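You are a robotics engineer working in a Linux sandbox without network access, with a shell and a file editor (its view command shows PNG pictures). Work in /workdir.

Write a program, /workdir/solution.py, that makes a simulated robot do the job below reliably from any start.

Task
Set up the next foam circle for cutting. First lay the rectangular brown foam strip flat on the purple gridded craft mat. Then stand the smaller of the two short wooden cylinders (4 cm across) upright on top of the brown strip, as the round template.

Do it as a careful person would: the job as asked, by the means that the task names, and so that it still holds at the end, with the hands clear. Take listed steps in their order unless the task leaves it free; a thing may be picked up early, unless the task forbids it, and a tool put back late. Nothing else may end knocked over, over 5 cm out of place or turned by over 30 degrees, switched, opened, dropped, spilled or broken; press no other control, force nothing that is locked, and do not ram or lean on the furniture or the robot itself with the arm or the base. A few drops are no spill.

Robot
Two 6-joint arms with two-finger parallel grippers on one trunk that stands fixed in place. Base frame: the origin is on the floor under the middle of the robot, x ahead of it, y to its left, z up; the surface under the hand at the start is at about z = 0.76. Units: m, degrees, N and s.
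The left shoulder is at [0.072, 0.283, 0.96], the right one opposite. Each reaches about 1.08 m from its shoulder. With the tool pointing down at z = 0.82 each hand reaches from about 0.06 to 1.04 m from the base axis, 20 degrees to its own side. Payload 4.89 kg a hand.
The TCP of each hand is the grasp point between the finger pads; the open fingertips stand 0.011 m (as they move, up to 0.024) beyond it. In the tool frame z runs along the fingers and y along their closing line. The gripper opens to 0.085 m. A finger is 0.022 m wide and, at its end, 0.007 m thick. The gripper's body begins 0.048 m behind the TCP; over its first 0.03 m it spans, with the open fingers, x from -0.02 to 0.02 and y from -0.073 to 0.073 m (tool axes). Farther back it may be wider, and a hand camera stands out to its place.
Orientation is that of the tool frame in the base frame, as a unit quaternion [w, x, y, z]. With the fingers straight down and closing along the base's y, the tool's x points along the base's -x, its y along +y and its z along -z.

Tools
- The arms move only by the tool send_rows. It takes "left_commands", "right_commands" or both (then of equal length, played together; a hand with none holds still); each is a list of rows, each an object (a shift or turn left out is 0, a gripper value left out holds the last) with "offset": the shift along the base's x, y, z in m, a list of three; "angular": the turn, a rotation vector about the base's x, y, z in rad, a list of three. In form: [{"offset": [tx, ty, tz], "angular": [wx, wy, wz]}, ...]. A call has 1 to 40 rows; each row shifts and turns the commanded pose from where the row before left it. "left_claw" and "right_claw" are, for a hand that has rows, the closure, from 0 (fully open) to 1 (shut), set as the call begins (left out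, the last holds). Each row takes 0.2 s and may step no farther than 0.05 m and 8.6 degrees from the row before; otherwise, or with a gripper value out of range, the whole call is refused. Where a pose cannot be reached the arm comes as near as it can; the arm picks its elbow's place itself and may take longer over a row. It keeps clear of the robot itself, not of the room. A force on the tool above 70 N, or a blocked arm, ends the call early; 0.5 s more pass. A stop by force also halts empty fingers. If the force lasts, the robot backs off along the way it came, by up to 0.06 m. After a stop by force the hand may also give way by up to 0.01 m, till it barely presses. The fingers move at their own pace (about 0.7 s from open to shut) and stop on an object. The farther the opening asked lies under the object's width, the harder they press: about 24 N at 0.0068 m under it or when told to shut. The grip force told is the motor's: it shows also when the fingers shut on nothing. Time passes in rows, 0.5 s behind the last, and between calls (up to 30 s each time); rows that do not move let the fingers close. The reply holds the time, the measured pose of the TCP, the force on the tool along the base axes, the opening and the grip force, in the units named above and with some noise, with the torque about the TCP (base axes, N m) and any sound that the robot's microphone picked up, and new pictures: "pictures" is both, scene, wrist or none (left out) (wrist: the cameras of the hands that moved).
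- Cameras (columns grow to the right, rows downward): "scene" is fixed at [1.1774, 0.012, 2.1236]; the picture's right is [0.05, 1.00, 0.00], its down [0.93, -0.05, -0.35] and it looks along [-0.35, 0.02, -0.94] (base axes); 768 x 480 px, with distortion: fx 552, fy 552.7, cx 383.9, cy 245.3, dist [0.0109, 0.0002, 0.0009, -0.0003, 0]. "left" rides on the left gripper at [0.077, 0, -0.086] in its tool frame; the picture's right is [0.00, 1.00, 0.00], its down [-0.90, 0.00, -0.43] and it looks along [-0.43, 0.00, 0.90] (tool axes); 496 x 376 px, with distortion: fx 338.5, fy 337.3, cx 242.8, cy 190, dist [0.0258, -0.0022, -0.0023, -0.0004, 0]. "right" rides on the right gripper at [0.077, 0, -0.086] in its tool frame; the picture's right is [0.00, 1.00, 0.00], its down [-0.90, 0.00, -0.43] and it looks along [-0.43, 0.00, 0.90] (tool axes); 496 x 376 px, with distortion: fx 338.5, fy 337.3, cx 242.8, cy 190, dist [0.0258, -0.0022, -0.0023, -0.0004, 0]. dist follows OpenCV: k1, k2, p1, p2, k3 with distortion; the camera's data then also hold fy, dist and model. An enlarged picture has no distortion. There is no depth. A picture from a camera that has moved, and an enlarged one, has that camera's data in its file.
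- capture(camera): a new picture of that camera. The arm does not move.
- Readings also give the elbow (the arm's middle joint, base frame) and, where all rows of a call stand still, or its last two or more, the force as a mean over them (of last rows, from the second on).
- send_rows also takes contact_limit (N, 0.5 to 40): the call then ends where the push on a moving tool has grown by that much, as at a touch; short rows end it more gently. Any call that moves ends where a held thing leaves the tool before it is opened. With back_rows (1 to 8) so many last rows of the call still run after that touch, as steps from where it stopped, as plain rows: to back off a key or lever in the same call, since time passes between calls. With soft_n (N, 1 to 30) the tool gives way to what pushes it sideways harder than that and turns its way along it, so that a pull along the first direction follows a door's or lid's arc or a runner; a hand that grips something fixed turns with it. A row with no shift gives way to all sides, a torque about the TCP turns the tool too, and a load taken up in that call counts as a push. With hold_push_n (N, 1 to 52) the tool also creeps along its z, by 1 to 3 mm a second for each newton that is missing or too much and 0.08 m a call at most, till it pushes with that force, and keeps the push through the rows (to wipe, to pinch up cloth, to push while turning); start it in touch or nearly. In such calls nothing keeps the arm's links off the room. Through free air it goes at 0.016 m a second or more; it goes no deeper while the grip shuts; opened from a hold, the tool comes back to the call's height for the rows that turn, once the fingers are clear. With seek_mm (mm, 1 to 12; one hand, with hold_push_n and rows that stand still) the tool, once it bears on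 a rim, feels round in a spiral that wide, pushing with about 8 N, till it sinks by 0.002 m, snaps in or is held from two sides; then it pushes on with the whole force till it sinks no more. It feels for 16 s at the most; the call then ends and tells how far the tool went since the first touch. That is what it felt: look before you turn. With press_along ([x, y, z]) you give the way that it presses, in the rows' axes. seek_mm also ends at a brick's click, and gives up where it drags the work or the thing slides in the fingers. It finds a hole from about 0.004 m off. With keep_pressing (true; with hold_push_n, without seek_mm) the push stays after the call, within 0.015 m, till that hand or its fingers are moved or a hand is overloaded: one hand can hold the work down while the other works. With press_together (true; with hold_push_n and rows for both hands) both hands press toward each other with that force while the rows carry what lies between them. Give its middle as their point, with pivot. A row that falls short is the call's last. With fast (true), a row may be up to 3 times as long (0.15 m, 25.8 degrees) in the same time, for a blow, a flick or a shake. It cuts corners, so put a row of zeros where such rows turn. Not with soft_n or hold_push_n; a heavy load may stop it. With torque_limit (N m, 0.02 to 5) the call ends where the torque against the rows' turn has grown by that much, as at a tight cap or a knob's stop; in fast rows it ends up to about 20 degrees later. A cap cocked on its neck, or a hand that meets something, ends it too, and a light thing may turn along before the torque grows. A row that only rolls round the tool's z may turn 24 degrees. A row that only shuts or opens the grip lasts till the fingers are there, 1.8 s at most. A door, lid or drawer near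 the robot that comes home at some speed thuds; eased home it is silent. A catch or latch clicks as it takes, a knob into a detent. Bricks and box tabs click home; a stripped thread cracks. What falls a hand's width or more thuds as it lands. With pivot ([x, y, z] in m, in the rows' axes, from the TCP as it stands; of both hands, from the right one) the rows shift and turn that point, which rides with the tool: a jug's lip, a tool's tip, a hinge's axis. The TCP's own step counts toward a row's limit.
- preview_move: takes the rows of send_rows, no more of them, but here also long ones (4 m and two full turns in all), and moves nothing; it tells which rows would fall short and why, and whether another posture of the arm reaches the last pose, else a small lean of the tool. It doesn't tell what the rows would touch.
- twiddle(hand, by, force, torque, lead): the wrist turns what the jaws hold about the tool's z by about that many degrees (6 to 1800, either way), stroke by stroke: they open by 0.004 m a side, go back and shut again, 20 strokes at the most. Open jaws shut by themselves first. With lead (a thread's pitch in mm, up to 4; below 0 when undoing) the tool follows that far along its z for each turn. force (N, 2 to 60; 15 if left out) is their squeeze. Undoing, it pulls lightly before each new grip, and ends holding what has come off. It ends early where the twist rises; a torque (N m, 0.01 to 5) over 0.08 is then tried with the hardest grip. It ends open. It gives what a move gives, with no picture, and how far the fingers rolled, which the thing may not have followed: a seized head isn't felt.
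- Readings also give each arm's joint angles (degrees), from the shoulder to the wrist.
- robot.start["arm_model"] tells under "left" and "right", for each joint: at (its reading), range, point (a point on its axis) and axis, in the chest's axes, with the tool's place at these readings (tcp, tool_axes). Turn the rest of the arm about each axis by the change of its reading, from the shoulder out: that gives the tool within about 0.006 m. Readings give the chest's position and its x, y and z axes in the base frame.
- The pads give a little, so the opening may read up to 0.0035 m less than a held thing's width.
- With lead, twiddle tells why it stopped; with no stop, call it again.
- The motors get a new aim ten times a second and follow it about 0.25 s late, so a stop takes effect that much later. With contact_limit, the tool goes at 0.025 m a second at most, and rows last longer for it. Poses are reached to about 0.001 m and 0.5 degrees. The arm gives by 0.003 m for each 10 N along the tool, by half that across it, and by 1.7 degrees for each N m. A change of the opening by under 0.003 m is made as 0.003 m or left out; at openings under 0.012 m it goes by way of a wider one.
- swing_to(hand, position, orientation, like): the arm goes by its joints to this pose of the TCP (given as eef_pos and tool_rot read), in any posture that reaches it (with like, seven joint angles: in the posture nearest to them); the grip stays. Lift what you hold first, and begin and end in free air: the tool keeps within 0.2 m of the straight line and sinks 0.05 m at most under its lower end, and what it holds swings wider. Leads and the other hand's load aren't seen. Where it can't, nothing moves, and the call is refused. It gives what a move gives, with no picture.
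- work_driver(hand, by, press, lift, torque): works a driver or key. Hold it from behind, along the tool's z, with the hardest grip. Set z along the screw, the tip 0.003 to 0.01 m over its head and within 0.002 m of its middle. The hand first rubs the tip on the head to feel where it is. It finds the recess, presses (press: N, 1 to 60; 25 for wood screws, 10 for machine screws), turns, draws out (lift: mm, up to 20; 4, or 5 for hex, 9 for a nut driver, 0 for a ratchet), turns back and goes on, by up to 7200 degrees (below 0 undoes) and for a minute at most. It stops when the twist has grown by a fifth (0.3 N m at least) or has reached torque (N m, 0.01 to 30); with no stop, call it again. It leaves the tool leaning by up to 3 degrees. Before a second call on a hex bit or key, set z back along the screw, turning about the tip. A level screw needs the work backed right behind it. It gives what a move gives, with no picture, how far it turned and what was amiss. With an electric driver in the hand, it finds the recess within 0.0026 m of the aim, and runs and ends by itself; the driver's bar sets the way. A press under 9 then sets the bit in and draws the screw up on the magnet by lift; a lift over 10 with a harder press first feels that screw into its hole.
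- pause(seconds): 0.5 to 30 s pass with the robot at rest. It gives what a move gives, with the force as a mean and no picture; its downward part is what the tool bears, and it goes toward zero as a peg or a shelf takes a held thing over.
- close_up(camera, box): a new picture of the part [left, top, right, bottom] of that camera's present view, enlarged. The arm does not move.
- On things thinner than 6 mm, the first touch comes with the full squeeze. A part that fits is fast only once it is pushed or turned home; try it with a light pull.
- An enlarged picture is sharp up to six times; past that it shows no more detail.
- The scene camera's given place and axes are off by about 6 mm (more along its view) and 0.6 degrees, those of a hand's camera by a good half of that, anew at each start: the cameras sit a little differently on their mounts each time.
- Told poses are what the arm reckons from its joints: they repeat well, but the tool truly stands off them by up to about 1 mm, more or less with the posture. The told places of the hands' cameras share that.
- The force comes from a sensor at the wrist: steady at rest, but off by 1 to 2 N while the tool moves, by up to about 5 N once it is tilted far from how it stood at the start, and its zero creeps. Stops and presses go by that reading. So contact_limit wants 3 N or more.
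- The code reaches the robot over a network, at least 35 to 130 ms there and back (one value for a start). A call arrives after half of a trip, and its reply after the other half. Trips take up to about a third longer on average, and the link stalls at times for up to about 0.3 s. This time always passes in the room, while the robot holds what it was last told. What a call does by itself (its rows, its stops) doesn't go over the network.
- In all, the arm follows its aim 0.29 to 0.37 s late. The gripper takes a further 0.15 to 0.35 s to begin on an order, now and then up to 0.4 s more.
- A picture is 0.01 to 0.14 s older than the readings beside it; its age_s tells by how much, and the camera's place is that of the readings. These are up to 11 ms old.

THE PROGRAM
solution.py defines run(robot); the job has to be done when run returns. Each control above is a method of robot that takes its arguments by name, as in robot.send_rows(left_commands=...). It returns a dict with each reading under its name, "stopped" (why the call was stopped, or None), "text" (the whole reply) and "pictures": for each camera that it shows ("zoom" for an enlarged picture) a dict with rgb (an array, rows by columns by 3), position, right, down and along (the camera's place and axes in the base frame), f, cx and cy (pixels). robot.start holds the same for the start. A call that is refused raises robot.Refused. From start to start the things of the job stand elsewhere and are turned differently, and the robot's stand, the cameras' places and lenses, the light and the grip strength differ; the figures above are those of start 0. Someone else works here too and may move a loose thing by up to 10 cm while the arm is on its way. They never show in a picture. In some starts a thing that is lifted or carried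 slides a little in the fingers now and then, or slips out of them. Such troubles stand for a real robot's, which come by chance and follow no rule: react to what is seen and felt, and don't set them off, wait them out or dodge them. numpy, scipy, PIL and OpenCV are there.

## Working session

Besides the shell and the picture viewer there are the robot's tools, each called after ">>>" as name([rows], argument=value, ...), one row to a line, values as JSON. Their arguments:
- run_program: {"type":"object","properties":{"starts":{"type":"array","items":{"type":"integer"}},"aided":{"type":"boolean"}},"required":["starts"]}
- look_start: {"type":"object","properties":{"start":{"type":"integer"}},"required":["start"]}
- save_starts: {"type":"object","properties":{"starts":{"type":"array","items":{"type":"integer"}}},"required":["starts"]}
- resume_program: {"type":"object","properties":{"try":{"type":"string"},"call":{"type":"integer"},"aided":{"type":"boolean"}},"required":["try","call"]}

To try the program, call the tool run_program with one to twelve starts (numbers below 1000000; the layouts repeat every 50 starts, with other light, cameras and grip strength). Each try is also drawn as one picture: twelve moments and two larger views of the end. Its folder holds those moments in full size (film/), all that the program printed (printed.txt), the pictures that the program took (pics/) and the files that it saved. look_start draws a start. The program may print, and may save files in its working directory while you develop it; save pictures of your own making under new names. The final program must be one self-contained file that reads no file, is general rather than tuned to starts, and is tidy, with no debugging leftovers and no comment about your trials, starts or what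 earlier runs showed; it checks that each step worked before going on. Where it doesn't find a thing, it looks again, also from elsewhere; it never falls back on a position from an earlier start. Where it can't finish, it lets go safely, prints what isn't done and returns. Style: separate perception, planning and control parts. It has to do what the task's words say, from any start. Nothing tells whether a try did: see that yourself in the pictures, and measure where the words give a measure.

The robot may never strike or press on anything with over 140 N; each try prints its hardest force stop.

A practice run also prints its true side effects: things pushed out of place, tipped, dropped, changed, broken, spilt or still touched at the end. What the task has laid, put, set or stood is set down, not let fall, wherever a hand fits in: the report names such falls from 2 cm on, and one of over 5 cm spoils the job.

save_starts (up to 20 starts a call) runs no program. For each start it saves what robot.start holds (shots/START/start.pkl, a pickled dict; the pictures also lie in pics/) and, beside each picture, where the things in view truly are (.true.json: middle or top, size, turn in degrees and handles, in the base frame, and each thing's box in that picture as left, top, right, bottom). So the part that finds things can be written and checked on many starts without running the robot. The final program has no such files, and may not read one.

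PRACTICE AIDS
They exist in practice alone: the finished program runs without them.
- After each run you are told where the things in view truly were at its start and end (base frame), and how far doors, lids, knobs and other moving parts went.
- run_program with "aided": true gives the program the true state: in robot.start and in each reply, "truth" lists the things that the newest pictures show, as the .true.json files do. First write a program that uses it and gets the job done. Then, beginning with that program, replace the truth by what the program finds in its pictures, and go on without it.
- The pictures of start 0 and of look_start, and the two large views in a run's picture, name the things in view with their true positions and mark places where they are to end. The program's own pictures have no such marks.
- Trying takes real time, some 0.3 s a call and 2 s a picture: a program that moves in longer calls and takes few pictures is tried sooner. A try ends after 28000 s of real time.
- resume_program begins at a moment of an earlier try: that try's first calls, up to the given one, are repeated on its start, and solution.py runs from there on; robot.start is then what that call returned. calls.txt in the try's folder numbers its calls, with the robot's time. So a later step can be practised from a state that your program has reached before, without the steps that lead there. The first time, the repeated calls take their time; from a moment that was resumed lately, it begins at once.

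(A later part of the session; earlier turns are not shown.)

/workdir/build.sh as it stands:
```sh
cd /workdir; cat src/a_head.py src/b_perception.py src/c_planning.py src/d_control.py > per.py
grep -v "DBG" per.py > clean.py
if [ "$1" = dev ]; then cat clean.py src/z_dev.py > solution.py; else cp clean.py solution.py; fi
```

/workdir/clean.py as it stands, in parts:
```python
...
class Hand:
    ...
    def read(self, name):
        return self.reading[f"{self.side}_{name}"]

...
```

```bash
cd /workdir; cat src/c_planning.py
```

```text
# ---------------------------------------------------------------------------------------------
# Planning
# ---------------------------------------------------------------------------------------------

SIDES = {"left": 1, "right": -1}
FINGERS_DOWN = Rotation.from_quat([0, 1, 0, 0])
PINCH_POINT = np.array([-0.0105, 0.0, 0.0222])  # between the pads' low corners, in tool axes

# Flat fingertips ride up over the thin strip, while the corners of leaning ones catch its edges.
# The lean also lengthens the reach and has the hand's camera look down at the work.
PITCHES = (32, 42, 52)
LOOK_HEIGHT = 0.14
CARRY_HEIGHT = 0.035
HOVER_HEIGHT = 0.023
STRIP_GAP = 0.056  # the jaws' opening on the way down
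CYLINDER_GAP = 0.06
BERTH = 0.085  # that the carried strip's middle keeps from the cylinder's


@dataclass(frozen=True)
class Pose:
    """A hand's pose. The yaw is not wrapped, so it also tells which way round the wrist goes."""
    point: np.ndarray  # the pinch point
    yaw: float
    pitch: float

    @property
    def ahead(self):
        """The level direction in which the fingers lean; the jaws close across it."""
        return -direction(self.yaw)

    @property
    def rotation(self):
        return Rotation.from_euler("ZY", [self.yaw, self.pitch], degrees=True) * FINGERS_DOWN

    @property
    def tcp(self):
        return self.point - self.rotation.apply(PINCH_POINT)

    def over(self, place):
        return replace(self, point=np.append(place[:2], self.point[2]))

    def at_height(self, height):
        """The same pose with the pinch point this high over the table."""
        return replace(self, point=np.append(self.point[:2], TABLE_Z + height))

    def raised(self, rise):
        return replace(self, point=self.point + [0, 0, rise])

    def steps_to(self, goal, stride, turn):
        """Evenly spaced poses up to the goal, at most stride and turn apart."""
        shift, yaw, pitch = goal.point - self.point, goal.yaw - self.yaw, goal.pitch - self.pitch
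        count = int(max(np.linalg.norm(shift) / stride, np.hypot(yaw, pitch) / turn)) + 1
        return [Pose(self.point + part * shift, self.yaw + part * yaw, self.pitch + part * pitch)
                for part in np.arange(1, count + 1) / count]


def parked(side):
    """A pose clear of the work and of the scene camera's view."""
    return Pose(np.array([0.5, 0.58 * SIDES[side], TABLE_Z + 0.28]), 0, 0)


def lookouts(side):
    """Poses from which a hand's camera sees this side of the table."""
    return [Pose(np.array([x, y * SIDES[side], TABLE_Z + 0.33]), 0, pitch)
            for x, y, pitch in ((0.45, 0.2, 20), (0.6, 0.25, 10), (0.72, 0.08, 0))]


class Kinematics:
    """An arm's joint model, for telling which routes it can follow and how easily."""

    ELBOW = 2

    def __init__(self, start, side):
        model = start["arm_model"][side]
        chest, origin = np.array(start["chest axes"]), np.array(start["chest position"])
        used = [i for i, (low, high) in enumerate(model["range"]) if high > low]
        self.rest = np.array(model["at"])[used]
        self.limits = np.array(model["range"])[used].T + [[7], [-7]]
        self.limits[:, self.ELBOW] = 14, 142
        self.axes = np.array(model["axis"])[used] @ chest
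        self.axes /= np.linalg.norm(self.axes, axis=1, keepdims=True)
        self.points = np.array(model["point"])[used] @ chest + origin
        self.tcp = np.array(model["tcp"]) @ chest + origin
        self.tool = (np.array(model["tool_axes"]) @ chest).T
        self.park = parked(side)
        self.park_joints = self.rest
        for pose in Pose(self.tcp, 0, 0).steps_to(self.park, 0.1, 25):
            self.park_joints = self.solve(pose, self.park_joints)[0]

    def solve(self, pose, joints):
        """The joint angles for a pose, sought from the given ones, and whether they reach it."""
        goal, goal_tool = pose.tcp, pose.rotation.as_matrix()
        for _ in range(12):
            turns = Rotation.from_rotvec(self.axes * np.radians(joints - self.rest)[:, None])
            rotation, shift, axes, points = np.eye(3), np.zeros(3), [], []
            for axis, point, turn in zip(self.axes, self.points, turns.as_matrix()):
                axes.append(rotation @ axis)
                points.append(rotation @ point + shift)
                shift, rotation = shift + rotation @ (point - turn @ point), rotation @ turn
            tcp = rotation @ self.tcp + shift
            twist = Rotation.from_matrix(goal_tool @ (rotation @ self.tool).T).as_rotvec()
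            error = np.append(goal - tcp, 0.3 * twist)
            if np.linalg.norm(error) < 0.001:
                return joints, True
            jacobian = np.hstack([np.cross(axes, tcp - np.array(points)), 0.3 * np.array(axes)]).T
            step = np.linalg.solve(jacobian.T @ jacobian + 1e-4 * np.eye(6), jacobian.T @ error)
            joints = joints + np.clip(np.degrees(step), -25, 25)
        return joints, False

    def strain(self, route):
        """How near a route from the parked pose takes the joints to their limits.

        It is infinite if the arm cannot follow the route.
        """
        here, joints, worst = self.park, self.park_joints, 0.0
        for goal in route:
            for here in here.steps_to(goal, 0.12, 30):
                joints, reached = self.solve(here, joints)
                slack = np.minimum(joints - self.limits[0], self.limits[1] - joints)
                if not reached or slack.min() < 0:
                    return np.inf
                worst = max(worst, np.sum(np.maximum(0, 1 - slack / 20) ** 2))
        return worst

    def visit_strain(self, pose):
        return self.strain([pose.at_height(LOOK_HEIGHT), pose])

    def can_transfer(self, pick, place):
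        return np.isfinite(self.strain(transfer_route(pick, place) + [self.park]))


def transfer_route(pick, place):
    return [pick.at_height(LOOK_HEIGHT), pick, place, place.at_height(LOOK_HEIGHT)]


@dataclass(frozen=True)
class Transfer:
    side: str
    pick: Pose
    place: Pose

    def resembles(self, other):
        """Whether the same arm is held in the same way at either end."""
        turn = min(abs(self.pick.yaw - other.pick.yaw), abs(self.place.yaw - other.place.yaw))
        return self.side == other.side and self.pick.pitch == other.pick.pitch and turn < 8


def plan_transfers(arms, source, pick_yaws, target, place_yaws):
    """Yields transfers with both ends in reach, the easiest first.

    place_yaws maps each yaw that is allowed at the target to its extra cost.
    """
    for pitch in PITCHES:
        options = []
        for side, arm in arms.items():
            ends = []
            for spot, yaws in ((source, dict.fromkeys(pick_yaws, 0)), (target, place_yaws)):
                poses = [Pose(np.append(spot, TABLE_Z), yaw, pitch) for yaw in yaws]
                costs = [arm.visit_strain(pose) + yaws[pose.yaw] for pose in poses]
                ends.append(sorted((end for end in zip(costs, poses) if np.isfinite(end[0])),
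                                   key=itemgetter(0)))
            crossing = 4 * max(0.0, -SIDES[side] * source[1])
            for (pick_cost, pick), (place_cost, place) in product(ends[0], ends[1][:4]):
                cost = pick_cost + place_cost + crossing + abs(pick.yaw - place.yaw) / 300
                options.append((cost, Transfer(side, pick, place)))
        yield from (transfer for _, transfer in sorted(options, key=itemgetter(0)))


def yaws_along(angle):
    """The yaws at which the fingers lean along a line of this angle."""
    return [yaw for yaw in angle % 180 + np.arange(-360, 360, 180) if abs(yaw) < 230]


def yaws_near(angle):
    """All yaws, each with a cost that grows as the fingers lean off a line of this angle."""
    return {yaw + off: (off / 25) ** 2 for yaw in yaws_along(angle) for off in range(-90, 90, 10)}


def spot_on_mat(mat):
    """The bare spot nearest the robot's middle at which the strip has room all round it."""
    wanted = min(0.082, mat.room.max() - 0.003)
    if wanted < 0.58 * STRIP_LENGTH:
        return None
    spots = mat.spots[mat.room >= wanted]
    return spots[np.argmin(spots[:, 0] + 0.3 * np.abs(spots[:, 1]))]


def strip_view(strip, pose):
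    """The pose turned along the strip and set where the hand's camera sees both its ends."""
    pose = replace(pose, yaw=pose.yaw + (strip.angle - pose.yaw + 90) % 180 - 90)
    return pose.over(strip.centre - 0.008 * pose.ahead)


def strip_grip(strip, pose, cylinder):
    """The pose that pinches the strip's long edges, near its middle but clear of the cylinder."""
    def cost(shift):
        if cylinder is None:
            return abs(shift)
        offset = cylinder - strip.centre
        along = abs(offset @ pose.ahead - shift - 0.003) - 0.017
        across = abs(offset @ direction(pose.yaw + 90)) - STRIP_GAP / 2 - 0.016
        crowding = CYLINDER_WIDTH / 2 + 0.005 - np.hypot(max(along, 0), max(across, 0))
        return abs(shift) + 10 * max(crowding, 0)

    return pose.over(strip.centre + pose.ahead * min(np.linspace(-0.028, 0.028, 15), key=cost))


def freeing_shift(strip, mat, cylinder):
    """The shift that takes the strip away from what may keep a finger off its edges, or None.

    That is the cylinder, or the steps that the mat and whatever it lies on make round it.
    """
    if cylinder is not None and distance(cylinder, strip.centre) < 0.07:
        away = strip.centre - cylinder
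    elif mat.depth_of(strip.centre) > -0.16:
        away = strip.centre - mat.spots.mean(axis=0)
    else:
        return None
    return 0.045 * away / np.linalg.norm(away)


def way_round(start, goal, obstacle):
    """The poses by which a carried thing gets to the goal without passing over the obstacle."""
    way = goal.point[:2] - start.point[:2]
    if obstacle is None or np.linalg.norm(way) < BERTH:
        return [goal]
    sideways = np.array([-way[1], way[0]]) / np.linalg.norm(way)
    offset = obstacle - start.point[:2]
    part, across = offset @ way / (way @ way), offset @ sideways
    if not 0 < part < 1 or abs(across) > BERTH:
        return [goal]
    beside = obstacle - np.copysign(BERTH, across) * sideways
    return [replace(goal.over(beside), yaw=start.yaw + part * (goal.yaw - start.yaw)), goal]


def lies_inside(strip, mat):
    return all(mat.depth_of(point) > 0.002 for point in strip.rim())


def lies_on(strip, mat, cylinder):
    """Whether the strip lies wholly on the mat, and on nothing else."""
    cluttered = [point for point in strip.rim(0.008)
                 if mat.depth_of(point) > 0.025 and not mat.bare_at(point)
                 and (cylinder is None or distance(point, cylinder) > 0.05)]
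    return lies_inside(strip, mat) and len(cluttered) < 6


def surface_at(place, mat):
    return TABLE_Z + MAT_RISE * (mat.depth_of(place) > 0)
```

```bash
cd /workdir; cat src/d_control.py; cat src/z_dev.py
```

```text
# ---------------------------------------------------------------------------------------------
# Control
# ---------------------------------------------------------------------------------------------

FULL_OPENING = 0.085
MAX_ROWS = 40
MAX_ROUNDS = 20
TOUCH_TOLERANCE = 0.009  # a touch higher than this over the surface is on some other thing
STRIP_SQUEEZE = 0.0032  # gentle, so that the foam does not buckle
DRAG_GAP, DRAG_PUSH = 0.02, 7  # the jaws' opening and push while both tips slide the strip along
CYLINDER_SQUEEZE = 0.007
CYLINDER_LEAD = 0.003  # of its axis ahead of the pinch point
CYLINDER_CLEARANCE = 0.005  # keeps the fingertips off the strip under the cylinder


class Setback(Exception):
    """A step did not work out; the job goes on from a fresh look at the table."""


class BadSighting(Setback):
    """A thing is not where the wider view put it, or that place is out of reach."""


class FellShort(Setback):
    """An arm did not get where it was sent."""


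def finger_reach(opening):
    """How far the fingertips stand beyond the TCP: they move forward as they close."""
    return np.interp(opening, [0.025, 0.038, 0.047, 0.055, 0.068, 0.085],
                     [0.024, 0.0229, 0.0217, 0.02, 0.0168, 0.011])


class Hand:
    """One arm's moves and grips, each checked against the readings."""

    def __init__(self, robot, side):
        self.robot, self.side = robot, side
        self.reading = robot.start
        self.winding = 0.0  # the rough yaw, which tells the turn that a measured yaw is in
        self.squeezed_to = None  # the opening asked for, while a thing is gripped
        self.symmetry = np.zeros(len(SIDEWAYS_ERRORS))

    def read(self, name):
        return self.reading[f"{self.side}_{name}"]

    @property
    def rotation(self):
        return Rotation.from_quat(np.roll(self.read("tool_rot"), -1))

    @property
    def pose(self):
        yaw, pitch, _ = (self.rotation * FINGERS_DOWN.inv()).as_euler("ZYX", degrees=True)
        point = self.read("eef_pos") + self.rotation.apply(PINCH_POINT)
        return Pose(point, self.winding + (yaw - self.winding + 180) % 360 - 180, pitch)

    @property
    def holding(self):
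        return (self.squeezed_to is not None and self.read("grip_force") > 1.2
                and self.read("opening") > self.squeezed_to + 0.0008)

    def send(self, rows, **options):
        self.reading = self.robot.send_rows(**{f"{self.side}_commands": rows}, **options)
        return self.reading["stopped"]

    def rows_through(self, poses):
        tcp, rotation, rows = np.array(self.read("eef_pos")), self.rotation, []
        for pose in poses:
            turn = (pose.rotation * rotation.inv()).as_rotvec()
            rows.append({"offset": (pose.tcp - tcp).tolist(), "angular": turn.tolist()})
            tcp, rotation = pose.tcp, pose.rotation
        return rows

    def can_follow(self, route):
        """Whether the robot, which also knows its own body, finds a route within reach."""
        steps = [self.pose]
        for goal in route:
            steps += steps[-1].steps_to(goal, 0.2, 45)
        reply = self.robot.preview_move(**{f"{self.side}_commands": self.rows_through(steps[1:])})
        return "fall short" not in reply["text"]

    def drive(self, goal, stride, **options):
        """Goes straight toward the goal; returns why it stopped short, or None."""
        steps = self.pose.steps_to(goal, stride, 7.5)
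        for first in range(0, len(steps), MAX_ROWS):
            part = steps[first:first + MAX_ROWS]
            stopped = self.send(self.rows_through(part), **options)
            self.winding = min(part, key=lambda step: (
                (step.rotation * self.rotation.inv()).magnitude())).yaw
            if stopped:
                return stopped
        return None

    def check_grip(self):
        if self.squeezed_to is not None and not self.holding:
            raise Setback("the thing slipped out of the fingers")

    def move(self, goal, stride=0.04, **options):
        stopped = self.drive(goal, stride, **options)
        self.check_grip()
        if stopped or np.linalg.norm(self.pose.point - goal.point) > 0.008:
            raise FellShort(f"the {self.side} arm fell short of its goal ({stopped})")

    def settle_at(self, goal):
        """Moves, and takes out what is left of the error."""
        self.move(goal, 0.02)
        if distance(self.pose.point, goal.point) > 0.0008:
            self.move(goal, 0.02)

    def touch_down(self, surface):
        """Sinks till it feels something; returns how far above the surface that was."""
        pose = self.pose
        stopped = self.drive(pose.raised(surface - 0.012 - pose.point[2]), 0.0025, contact_limit=3)
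        self.check_grip()
        if not stopped:
            raise Setback("nothing was felt where the surface should be")
        return self.pose.point[2] - surface

    def jaws(self, opening):
        """The option of a move that asks for this opening."""
        return {f"{self.side}_claw": max(0.0, 1 - opening / FULL_OPENING)}

    def set_jaws(self, opening):
        self.send([{"offset": [0, 0, 0]}] * 3, **self.jaws(opening))

    def look(self):
        """A picture from the hand's camera, whose place is put right by the fingers in view."""
        picture = self.robot.capture(camera=self.side)["pictures"][self.side]
        opening = self.read("opening")
        tips = [(0, side * opening / 2, finger_reach(opening)) for side in (-1, 1)]
        self.symmetry += finger_symmetry(picture, self.read("eef_pos") + self.rotation.apply(tips))
        error = SIDEWAYS_ERRORS[self.symmetry.argmax()]
        return displaced(picture, -error * np.asarray(picture["right"]))

    def pinch(self, pose, surface, width, squeeze, clearance):
        """Grips a thing of this width, with the fingertips this far off the surface it lies on."""
        self.settle_at(pose.at_height(CARRY_HEIGHT - 0.005))
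        if self.touch_down(surface) > TOUCH_TOLERANCE:
            raise Setback("a finger landed on something")
        advance = finger_reach(width) - finger_reach(self.read("opening"))
        rise = advance * np.cos(np.radians(pose.pitch)) + clearance
        self.send([{"offset": [0, 0, rise]}])
        self.squeezed_to = width - squeeze
        self.set_jaws(self.squeezed_to)
        if not self.holding or abs(self.read("opening") - width) > 0.004:
            self.release()
            raise Setback("the fingers did not close on the thing")

    def drag(self, pose, surface, shift):
        """Presses the fingertips on a flat thing and slides it along by this shift."""
        self.move(pose.at_height(CARRY_HEIGHT), **self.jaws(DRAG_GAP))
        if self.touch_down(surface) > TOUCH_TOLERANCE:
            raise Setback("a finger landed on something")
        rows = [{"offset": [0, 0, 0]}] * 4 + [{"offset": [*(shift / 10).tolist(), 0]}] * 10
        self.send(rows, hold_push_n=DRAG_PUSH, press_along=[0, 0, -1])

    def lift(self):
        """Lifts the held thing just high enough to clear the rest."""
        self.move(self.pose.at_height(CARRY_HEIGHT), 0.008)

    def carry(self, place, obstacle=None):
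        for pose in way_round(self.pose, place.at_height(CARRY_HEIGHT), obstacle):
            self.move(pose, 0.025)

    def release(self):
        self.squeezed_to = None
        self.set_jaws(max(CYLINDER_GAP, self.read("opening")))

    def park(self):
        """Lets go of anything only once it is down, then rises and goes aside."""
        if self.holding:
            try:
                self.touch_down(TABLE_Z)
            except Setback as setback:
                print(f"While setting a thing down: {setback}.")
        if self.squeezed_to is not None:
            self.release()
        if self.pose.point[2] < TABLE_Z + LOOK_HEIGHT - 0.01:
            self.drive(self.pose.at_height(LOOK_HEIGHT), 0.03)
        if distance(self.pose.point, parked(self.side).point) > 0.01:
            self.drive(parked(self.side), 0.04)


class Job:
    """Looks at the table, does the first step that is not yet done, and looks again."""

    def __init__(self, robot):
        self.robot = robot
        self.hands = {side: Hand(robot, side) for side in SIDES}
        self.arms = {side: Kinematics(robot.start, side) for side in SIDES}
        self.scene_error = np.zeros(3)
        self.mat = self.strip = self.cylinder = None
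        self.false_strips, self.false_cylinders = [], []
        self.transfer, self.failed_transfers = None, []
        self.strip_set_down = self.cylinder_set_down = False
        self.pinch_missed = False
        self.cylinder_settings = 0
        self.cylinder_home = None

    def run(self):
        """Returns None once the job is done, else what is left undone."""
        left = "the strip is not on the mat, nor the cylinder on the strip"
        for rounds_left in range(MAX_ROUNDS, -1, -1):
            try:
                self.survey()
                if not (self.strip_set_down and lies_on(self.strip, self.mat, self.cylinder)):
                    left = "the strip is not on the mat, nor the cylinder on the strip"
                    covered = self.cylinder_within(STRIP_LENGTH / 2, STRIP_WIDTH / 2)
                    step = self.clear_strip if covered else self.lay_strip
                elif not (self.cylinder_set_down and self.cylinder_within(0.025, 0.007)):
                    left = "the cylinder does not stand in the middle of the strip"
                    step = self.stand_cylinder
                else:
                    return None
                if rounds_left:
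                    step()
            except (Setback, self.robot.Refused) as setback:
                print(f"Setback: {setback}.")
                if isinstance(setback, FellShort) and self.transfer:
                    self.failed_transfers.append(self.transfer)
            self.transfer = None
        return left

    def cylinder_within(self, along, across):
        """Whether the cylinder stands this near to the strip's middle."""
        return (self.cylinder is not None
                and np.all(np.abs(self.strip.offset_of(self.cylinder)) < (along, across)))

    def park(self):
        for hand in self.hands.values():
            hand.park()

    def views(self):
        """Yields pictures of the table: from the scene camera first, then from the hands."""
        self.park()
        picture = self.robot.capture(camera="scene")["pictures"]["scene"]
        yield displaced(picture, -self.scene_error)
        rows, columns = picture["rgb"].shape[:2]
        for left, top in product((0, 0.4 * columns), (0, 0.4 * rows)):
            box = [int(v) for v in (left, top, left + 0.6 * columns, top + 0.6 * rows)]
            picture = self.robot.close_up(camera="scene", box=box)["pictures"]["zoom"]
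            yield displaced(picture, -self.scene_error)
        for side, hand in self.hands.items():
            for pose in lookouts(side):
                hand.move(pose)
                yield hand.look()
            hand.park()

    def survey(self):
        """Finds the mat, the strip and, unless it is hidden, the cylinder afresh."""
        mat = strip = cylinder = None
        surface = TABLE_Z + MAT_RISE / 2
        for picture in self.views():
            mat = mat or find_mat(picture)
            strip = strip or find_strip(picture, surface, ignore=self.false_strips)
            if cylinder is None:
                cylinder = find_cylinder(picture, surface, ignore=self.false_cylinders)
            if mat and strip and cylinder is not None:
                break
        self.park()
        if cylinder is None:
            self.false_cylinders.clear()
        if strip is None:
            self.false_strips.clear()
        if not (mat and strip):
            raise Setback(f"the {'strip' if mat else 'mat'} was not seen")
        self.mat, self.strip, self.cylinder = mat, strip, cylinder

    def calibrate_scene(self, strip):
        """Makes the scene camera agree with a hand's closer view of the strip on the mat."""
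        seen = find_strip(next(self.views()), TABLE_Z + MAT_RISE, strip.centre)
        if seen and distance(seen.centre, strip.centre) < 0.04:
            self.scene_error[:2] += seen.centre - strip.centre

    def feasible(self, transfer):
        side, pick, place = transfer.side, transfer.pick, transfer.place
        return (self.arms[side].can_transfer(pick, place)
                and self.hands[side].can_follow(transfer_route(pick, place)))

    def choose_transfer(self, ends):
        """The easiest transfer that can be made, and that is unlike those that fell short."""
        for transfer in plan_transfers(self.arms, *ends):
            if not any(map(transfer.resembles, self.failed_transfers)) and self.feasible(transfer):
                return transfer
        self.failed_transfers.clear()
        raise BadSighting("neither arm can make the move")

    def line_up(self, ends, gap, aim):
        """Plans a transfer and comes down over the thing, aiming anew from each picture.

        Returns the hand, the pick pose and the place pose once the aim holds.
        """
        self.transfer = self.choose_transfer(ends)
        hand, pick, height = self.hands[self.transfer.side], self.transfer.pick, LOOK_HEIGHT
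        for _ in range(7):
            hand.move(pick.at_height(height), **hand.jaws(gap))
            aimed = aim(hand.look(), pick)
            if aimed is None:
                if height == LOOK_HEIGHT:
                    raise BadSighting("the hand's camera did not see the thing")
                height = LOOK_HEIGHT
                continue
            if (height == CARRY_HEIGHT and distance(aimed.point, pick.point) < 0.006
                    and abs(aimed.yaw - pick.yaw) < 4):
                return hand, aimed, self.transfer.place
            if not self.feasible(replace(self.transfer, pick=aimed)):
                raise FellShort("the thing lies out of this arm's way")
            pick, height = aimed, CARRY_HEIGHT
        raise Setback("the thing did not stay put")

    def put_back(self, hand, pick, reason):
        """Returns the held thing to where it came from, and gives the step up."""
        hand.lift()
        hand.carry(pick)
        hand.park()
        raise Setback(reason)

    def aim_at_strip(self, picture, pose):
        surface = surface_at(pose.point, self.mat)
        strip = find_strip(picture, surface, pose.point)
        if strip is None:
            return None
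        cylinder = find_cylinder(picture, surface, strip.centre, 0.12)
        self.strip, self.cylinder = strip, self.cylinder if cylinder is None else cylinder
        return strip_view(strip, pose)

    def aim_at_cylinder(self, picture, pose):
        centre = find_cylinder(picture, surface_at(pose.point, self.mat), pose.point)
        return None if centre is None else pose.over(centre - CYLINDER_LEAD * pose.ahead)

    def lay_strip(self):
        spot = spot_on_mat(self.mat)
        if spot is None:
            raise Setback("there is no room on the mat")
        ends = self.strip.centre, yaws_along(self.strip.angle), spot, yaws_near(0)
        try:
            hand, pick, place = self.line_up(ends, STRIP_GAP, self.aim_at_strip)
        except BadSighting:
            self.false_strips.append(self.strip.centre)
            raise
        self.strip_set_down = self.cylinder_set_down = False
        surface = surface_at(self.strip.centre, self.mat)
        shift = freeing_shift(self.strip, self.mat, self.cylinder) if self.pinch_missed else None
        self.pinch_missed = shift is None
        if shift is not None:
            hand.drag(pick.over(self.strip.centre), surface, shift)
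            return
        pick = strip_grip(self.strip, pick, self.cylinder)
        hand.pinch(pick, surface, STRIP_WIDTH, STRIP_SQUEEZE, 0.0)
        hand.lift()
        self.pinch_missed = False
        off_middle = (pick.point[:2] - self.strip.centre) @ pick.ahead
        hand.carry(place.over(spot + off_middle * place.ahead), self.cylinder)
        if hand.touch_down(TABLE_Z + MAT_RISE) > TOUCH_TOLERANCE:
            self.put_back(hand, pick, "something was in the strip's way")
        hand.release()
        self.strip_set_down = True
        hand.move(hand.pose.raised(0.08), 0.02)
        strip = find_strip(hand.look(), TABLE_Z + MAT_RISE, spot)
        if strip is None:
            raise Setback("the strip was not seen where it was laid")
        self.calibrate_scene(strip)

    def take_cylinder(self, target, place_yaws):
        """Picks the cylinder up with a hand that can take it to the target."""
        if self.cylinder is None:
            raise Setback("the cylinder was not seen")
        ends = self.cylinder, range(-200, 201, 25), target, place_yaws
        try:
            hand, pick, place = self.line_up(ends, CYLINDER_GAP, self.aim_at_cylinder)
        except BadSighting:
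            self.false_cylinders.append(self.cylinder)
            raise
        self.cylinder_set_down = False
        if self.cylinder_home is None:
            self.cylinder_home = pick.point[:2]
        hand.pinch(pick, surface_at(pick.point, self.mat), CYLINDER_WIDTH, CYLINDER_SQUEEZE,
                   CYLINDER_CLEARANCE)
        hand.lift()
        return hand, pick, place

    def clear_strip(self):
        """Takes the cylinder off a strip that still has to be moved."""
        if self.cylinder_home is None:
            self.cylinder_home = self.cylinder - 0.1 * direction(self.strip.angle + 90)
        hand, _, place = self.take_cylinder(self.cylinder_home, yaws_near(0))
        hand.carry(place)
        hand.park()

    def stand_cylinder(self):
        surface, strip = TABLE_Z + MAT_RISE, self.strip
        hand, pick, place = self.take_cylinder(strip.centre, yaws_near(strip.angle))
        hand.carry(place.over(strip.centre - 0.05 * place.ahead))
        # The held cylinder and the strip are measured in one picture, so camera errors cancel.
        for height in (CARRY_HEIGHT, HOVER_HEIGHT, HOVER_HEIGHT):
            picture, pose = hand.look(), hand.pose
            strip = find_strip(picture, surface, pose.point) or strip
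            if not lies_inside(strip, self.mat):
                self.put_back(hand, pick, "the strip has left the mat")
            held = find_cylinder(picture, pose.point[2] - CYLINDER_CLEARANCE, pose.point, 0.05)
            if held is None:
                held = pose.point[:2] + CYLINDER_LEAD * pose.ahead
            hand.settle_at(place.over(pose.point[:2] + strip.centre - held).at_height(height))
        if strip is self.strip:
            self.put_back(hand, pick, "the strip was not seen where it had been")
        hand.touch_down(surface + STRIP_THICKNESS)
        hand.release()
        self.cylinder_set_down = True
        self.cylinder_settings += 1
        hand.move(hand.pose.raised(0.06), 0.015)
        self.check_centring(hand.look(), strip.centre)

    def check_centring(self, picture, near):
        """Has the cylinder set anew if it overhangs the strip, more leniently each time."""
        surface = TABLE_Z + MAT_RISE
        strip = find_strip(picture, surface, near)
        cylinder = find_cylinder(picture, surface + STRIP_THICKNESS, near, 0.08)
        if strip and cylinder is not None:
            overhang = abs(strip.offset_of(cylinder)[1]) - (STRIP_WIDTH - CYLINDER_WIDTH) / 2
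            if overhang > 0.001 * self.cylinder_settings - 0.0005:
                self.cylinder_set_down = False
                raise Setback(f"the cylinder overhangs the strip by {overhang * 1000:.1f} mm")


def run(robot):
    job = Job(robot)
    try:
        left = job.run()
    finally:
        job.park()
    print(f"Not done: {left}." if left else "Done: the cylinder stands on the strip, on the mat.")


# ---- development wrapper ----
import json as _json, builtins as _b
_run = run
_LOG = open("log.txt", "w")
def print(*a):
    _LOG.write("## " + " ".join(map(str, a)) + "\n"); _LOG.flush(); _b.print(*a)
class _Spy:
    def __init__(self, robot):
        self._r = robot; self.start = robot.start; self.Refused = robot.Refused; self.n = 0
    def __getattr__(self, name):
        def call(**kw):
            r = getattr(self._r, name)(**kw); self.n += 1
            side = "left" if "left_commands" in kw or kw.get("camera") == "left" else "right"
            line = f"{self.n} {name[:4]} {kw.get('camera') or side} t={r.get('clock')}"
            if name == "send_rows":
                line += f" n={len(kw[side+'_commands'])} {r[side+'_eef_pos']} F{r[side+'_wrist_force']} op={r[side+'_opening']} g={r[side+'_grip_force']} J{[round(j) for j in r[side+'_joint angles']]} {(r['stopped'] or '')[:70]}"
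            if name == "preview_move": line += " " + r["text"][:90]
            T = r.get("truth")
            if T and name not in ("send_rows", "preview_move"):
                T = T if isinstance(T, list) else T["things"]
                line += " " + str([(t["name"][:5], t["centre"], t["yaw"], t["tilt"]) for t in T if t["name"] in ("foam strip", "small wooden cake tier") and t["centre"][1] > -0.6][:2])
                with open("truth.jsonl", "a") as f: f.write(_json.dumps({"n": self.n, "cam": kw.get("camera"), "things": T}) + "\n")
            _LOG.write(line + "\n"); _LOG.flush()
            return r
        return call
def run(robot):
    _run(_Spy(robot))
```

```bash
cd /workdir; sh build.sh dev; python -c "import ast;ast.parse(open('solution.py').read())"; awk 'length>100' clean.py | head; grep -n "DBG\|truth" clean.py; python -m pyflakes clean.py 2>&1 | head; cat summ.py; ls runs | awk -F_ '{print $2}' | sort -u | tr '\n' ' '
```

```text
python3.13: No module named pyflakes
import sys,glob,re
for d in sorted(glob.glob(f'runs/{sys.argv[1]}_start*')):
    L=open(d+'/log.txt').read().splitlines()
    print(d, len(L)); print('\n'.join('   '+l for l in L if l.startswith('##')))
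start0 start1 start10 start11 start12 start13 start14 start15 start16 start17 start18 start19 start2 start20 start21 start22 start23 start24 start25 start27 start3 start30 start37 start39 start4 start5 start6 start7 start8 start9 
```

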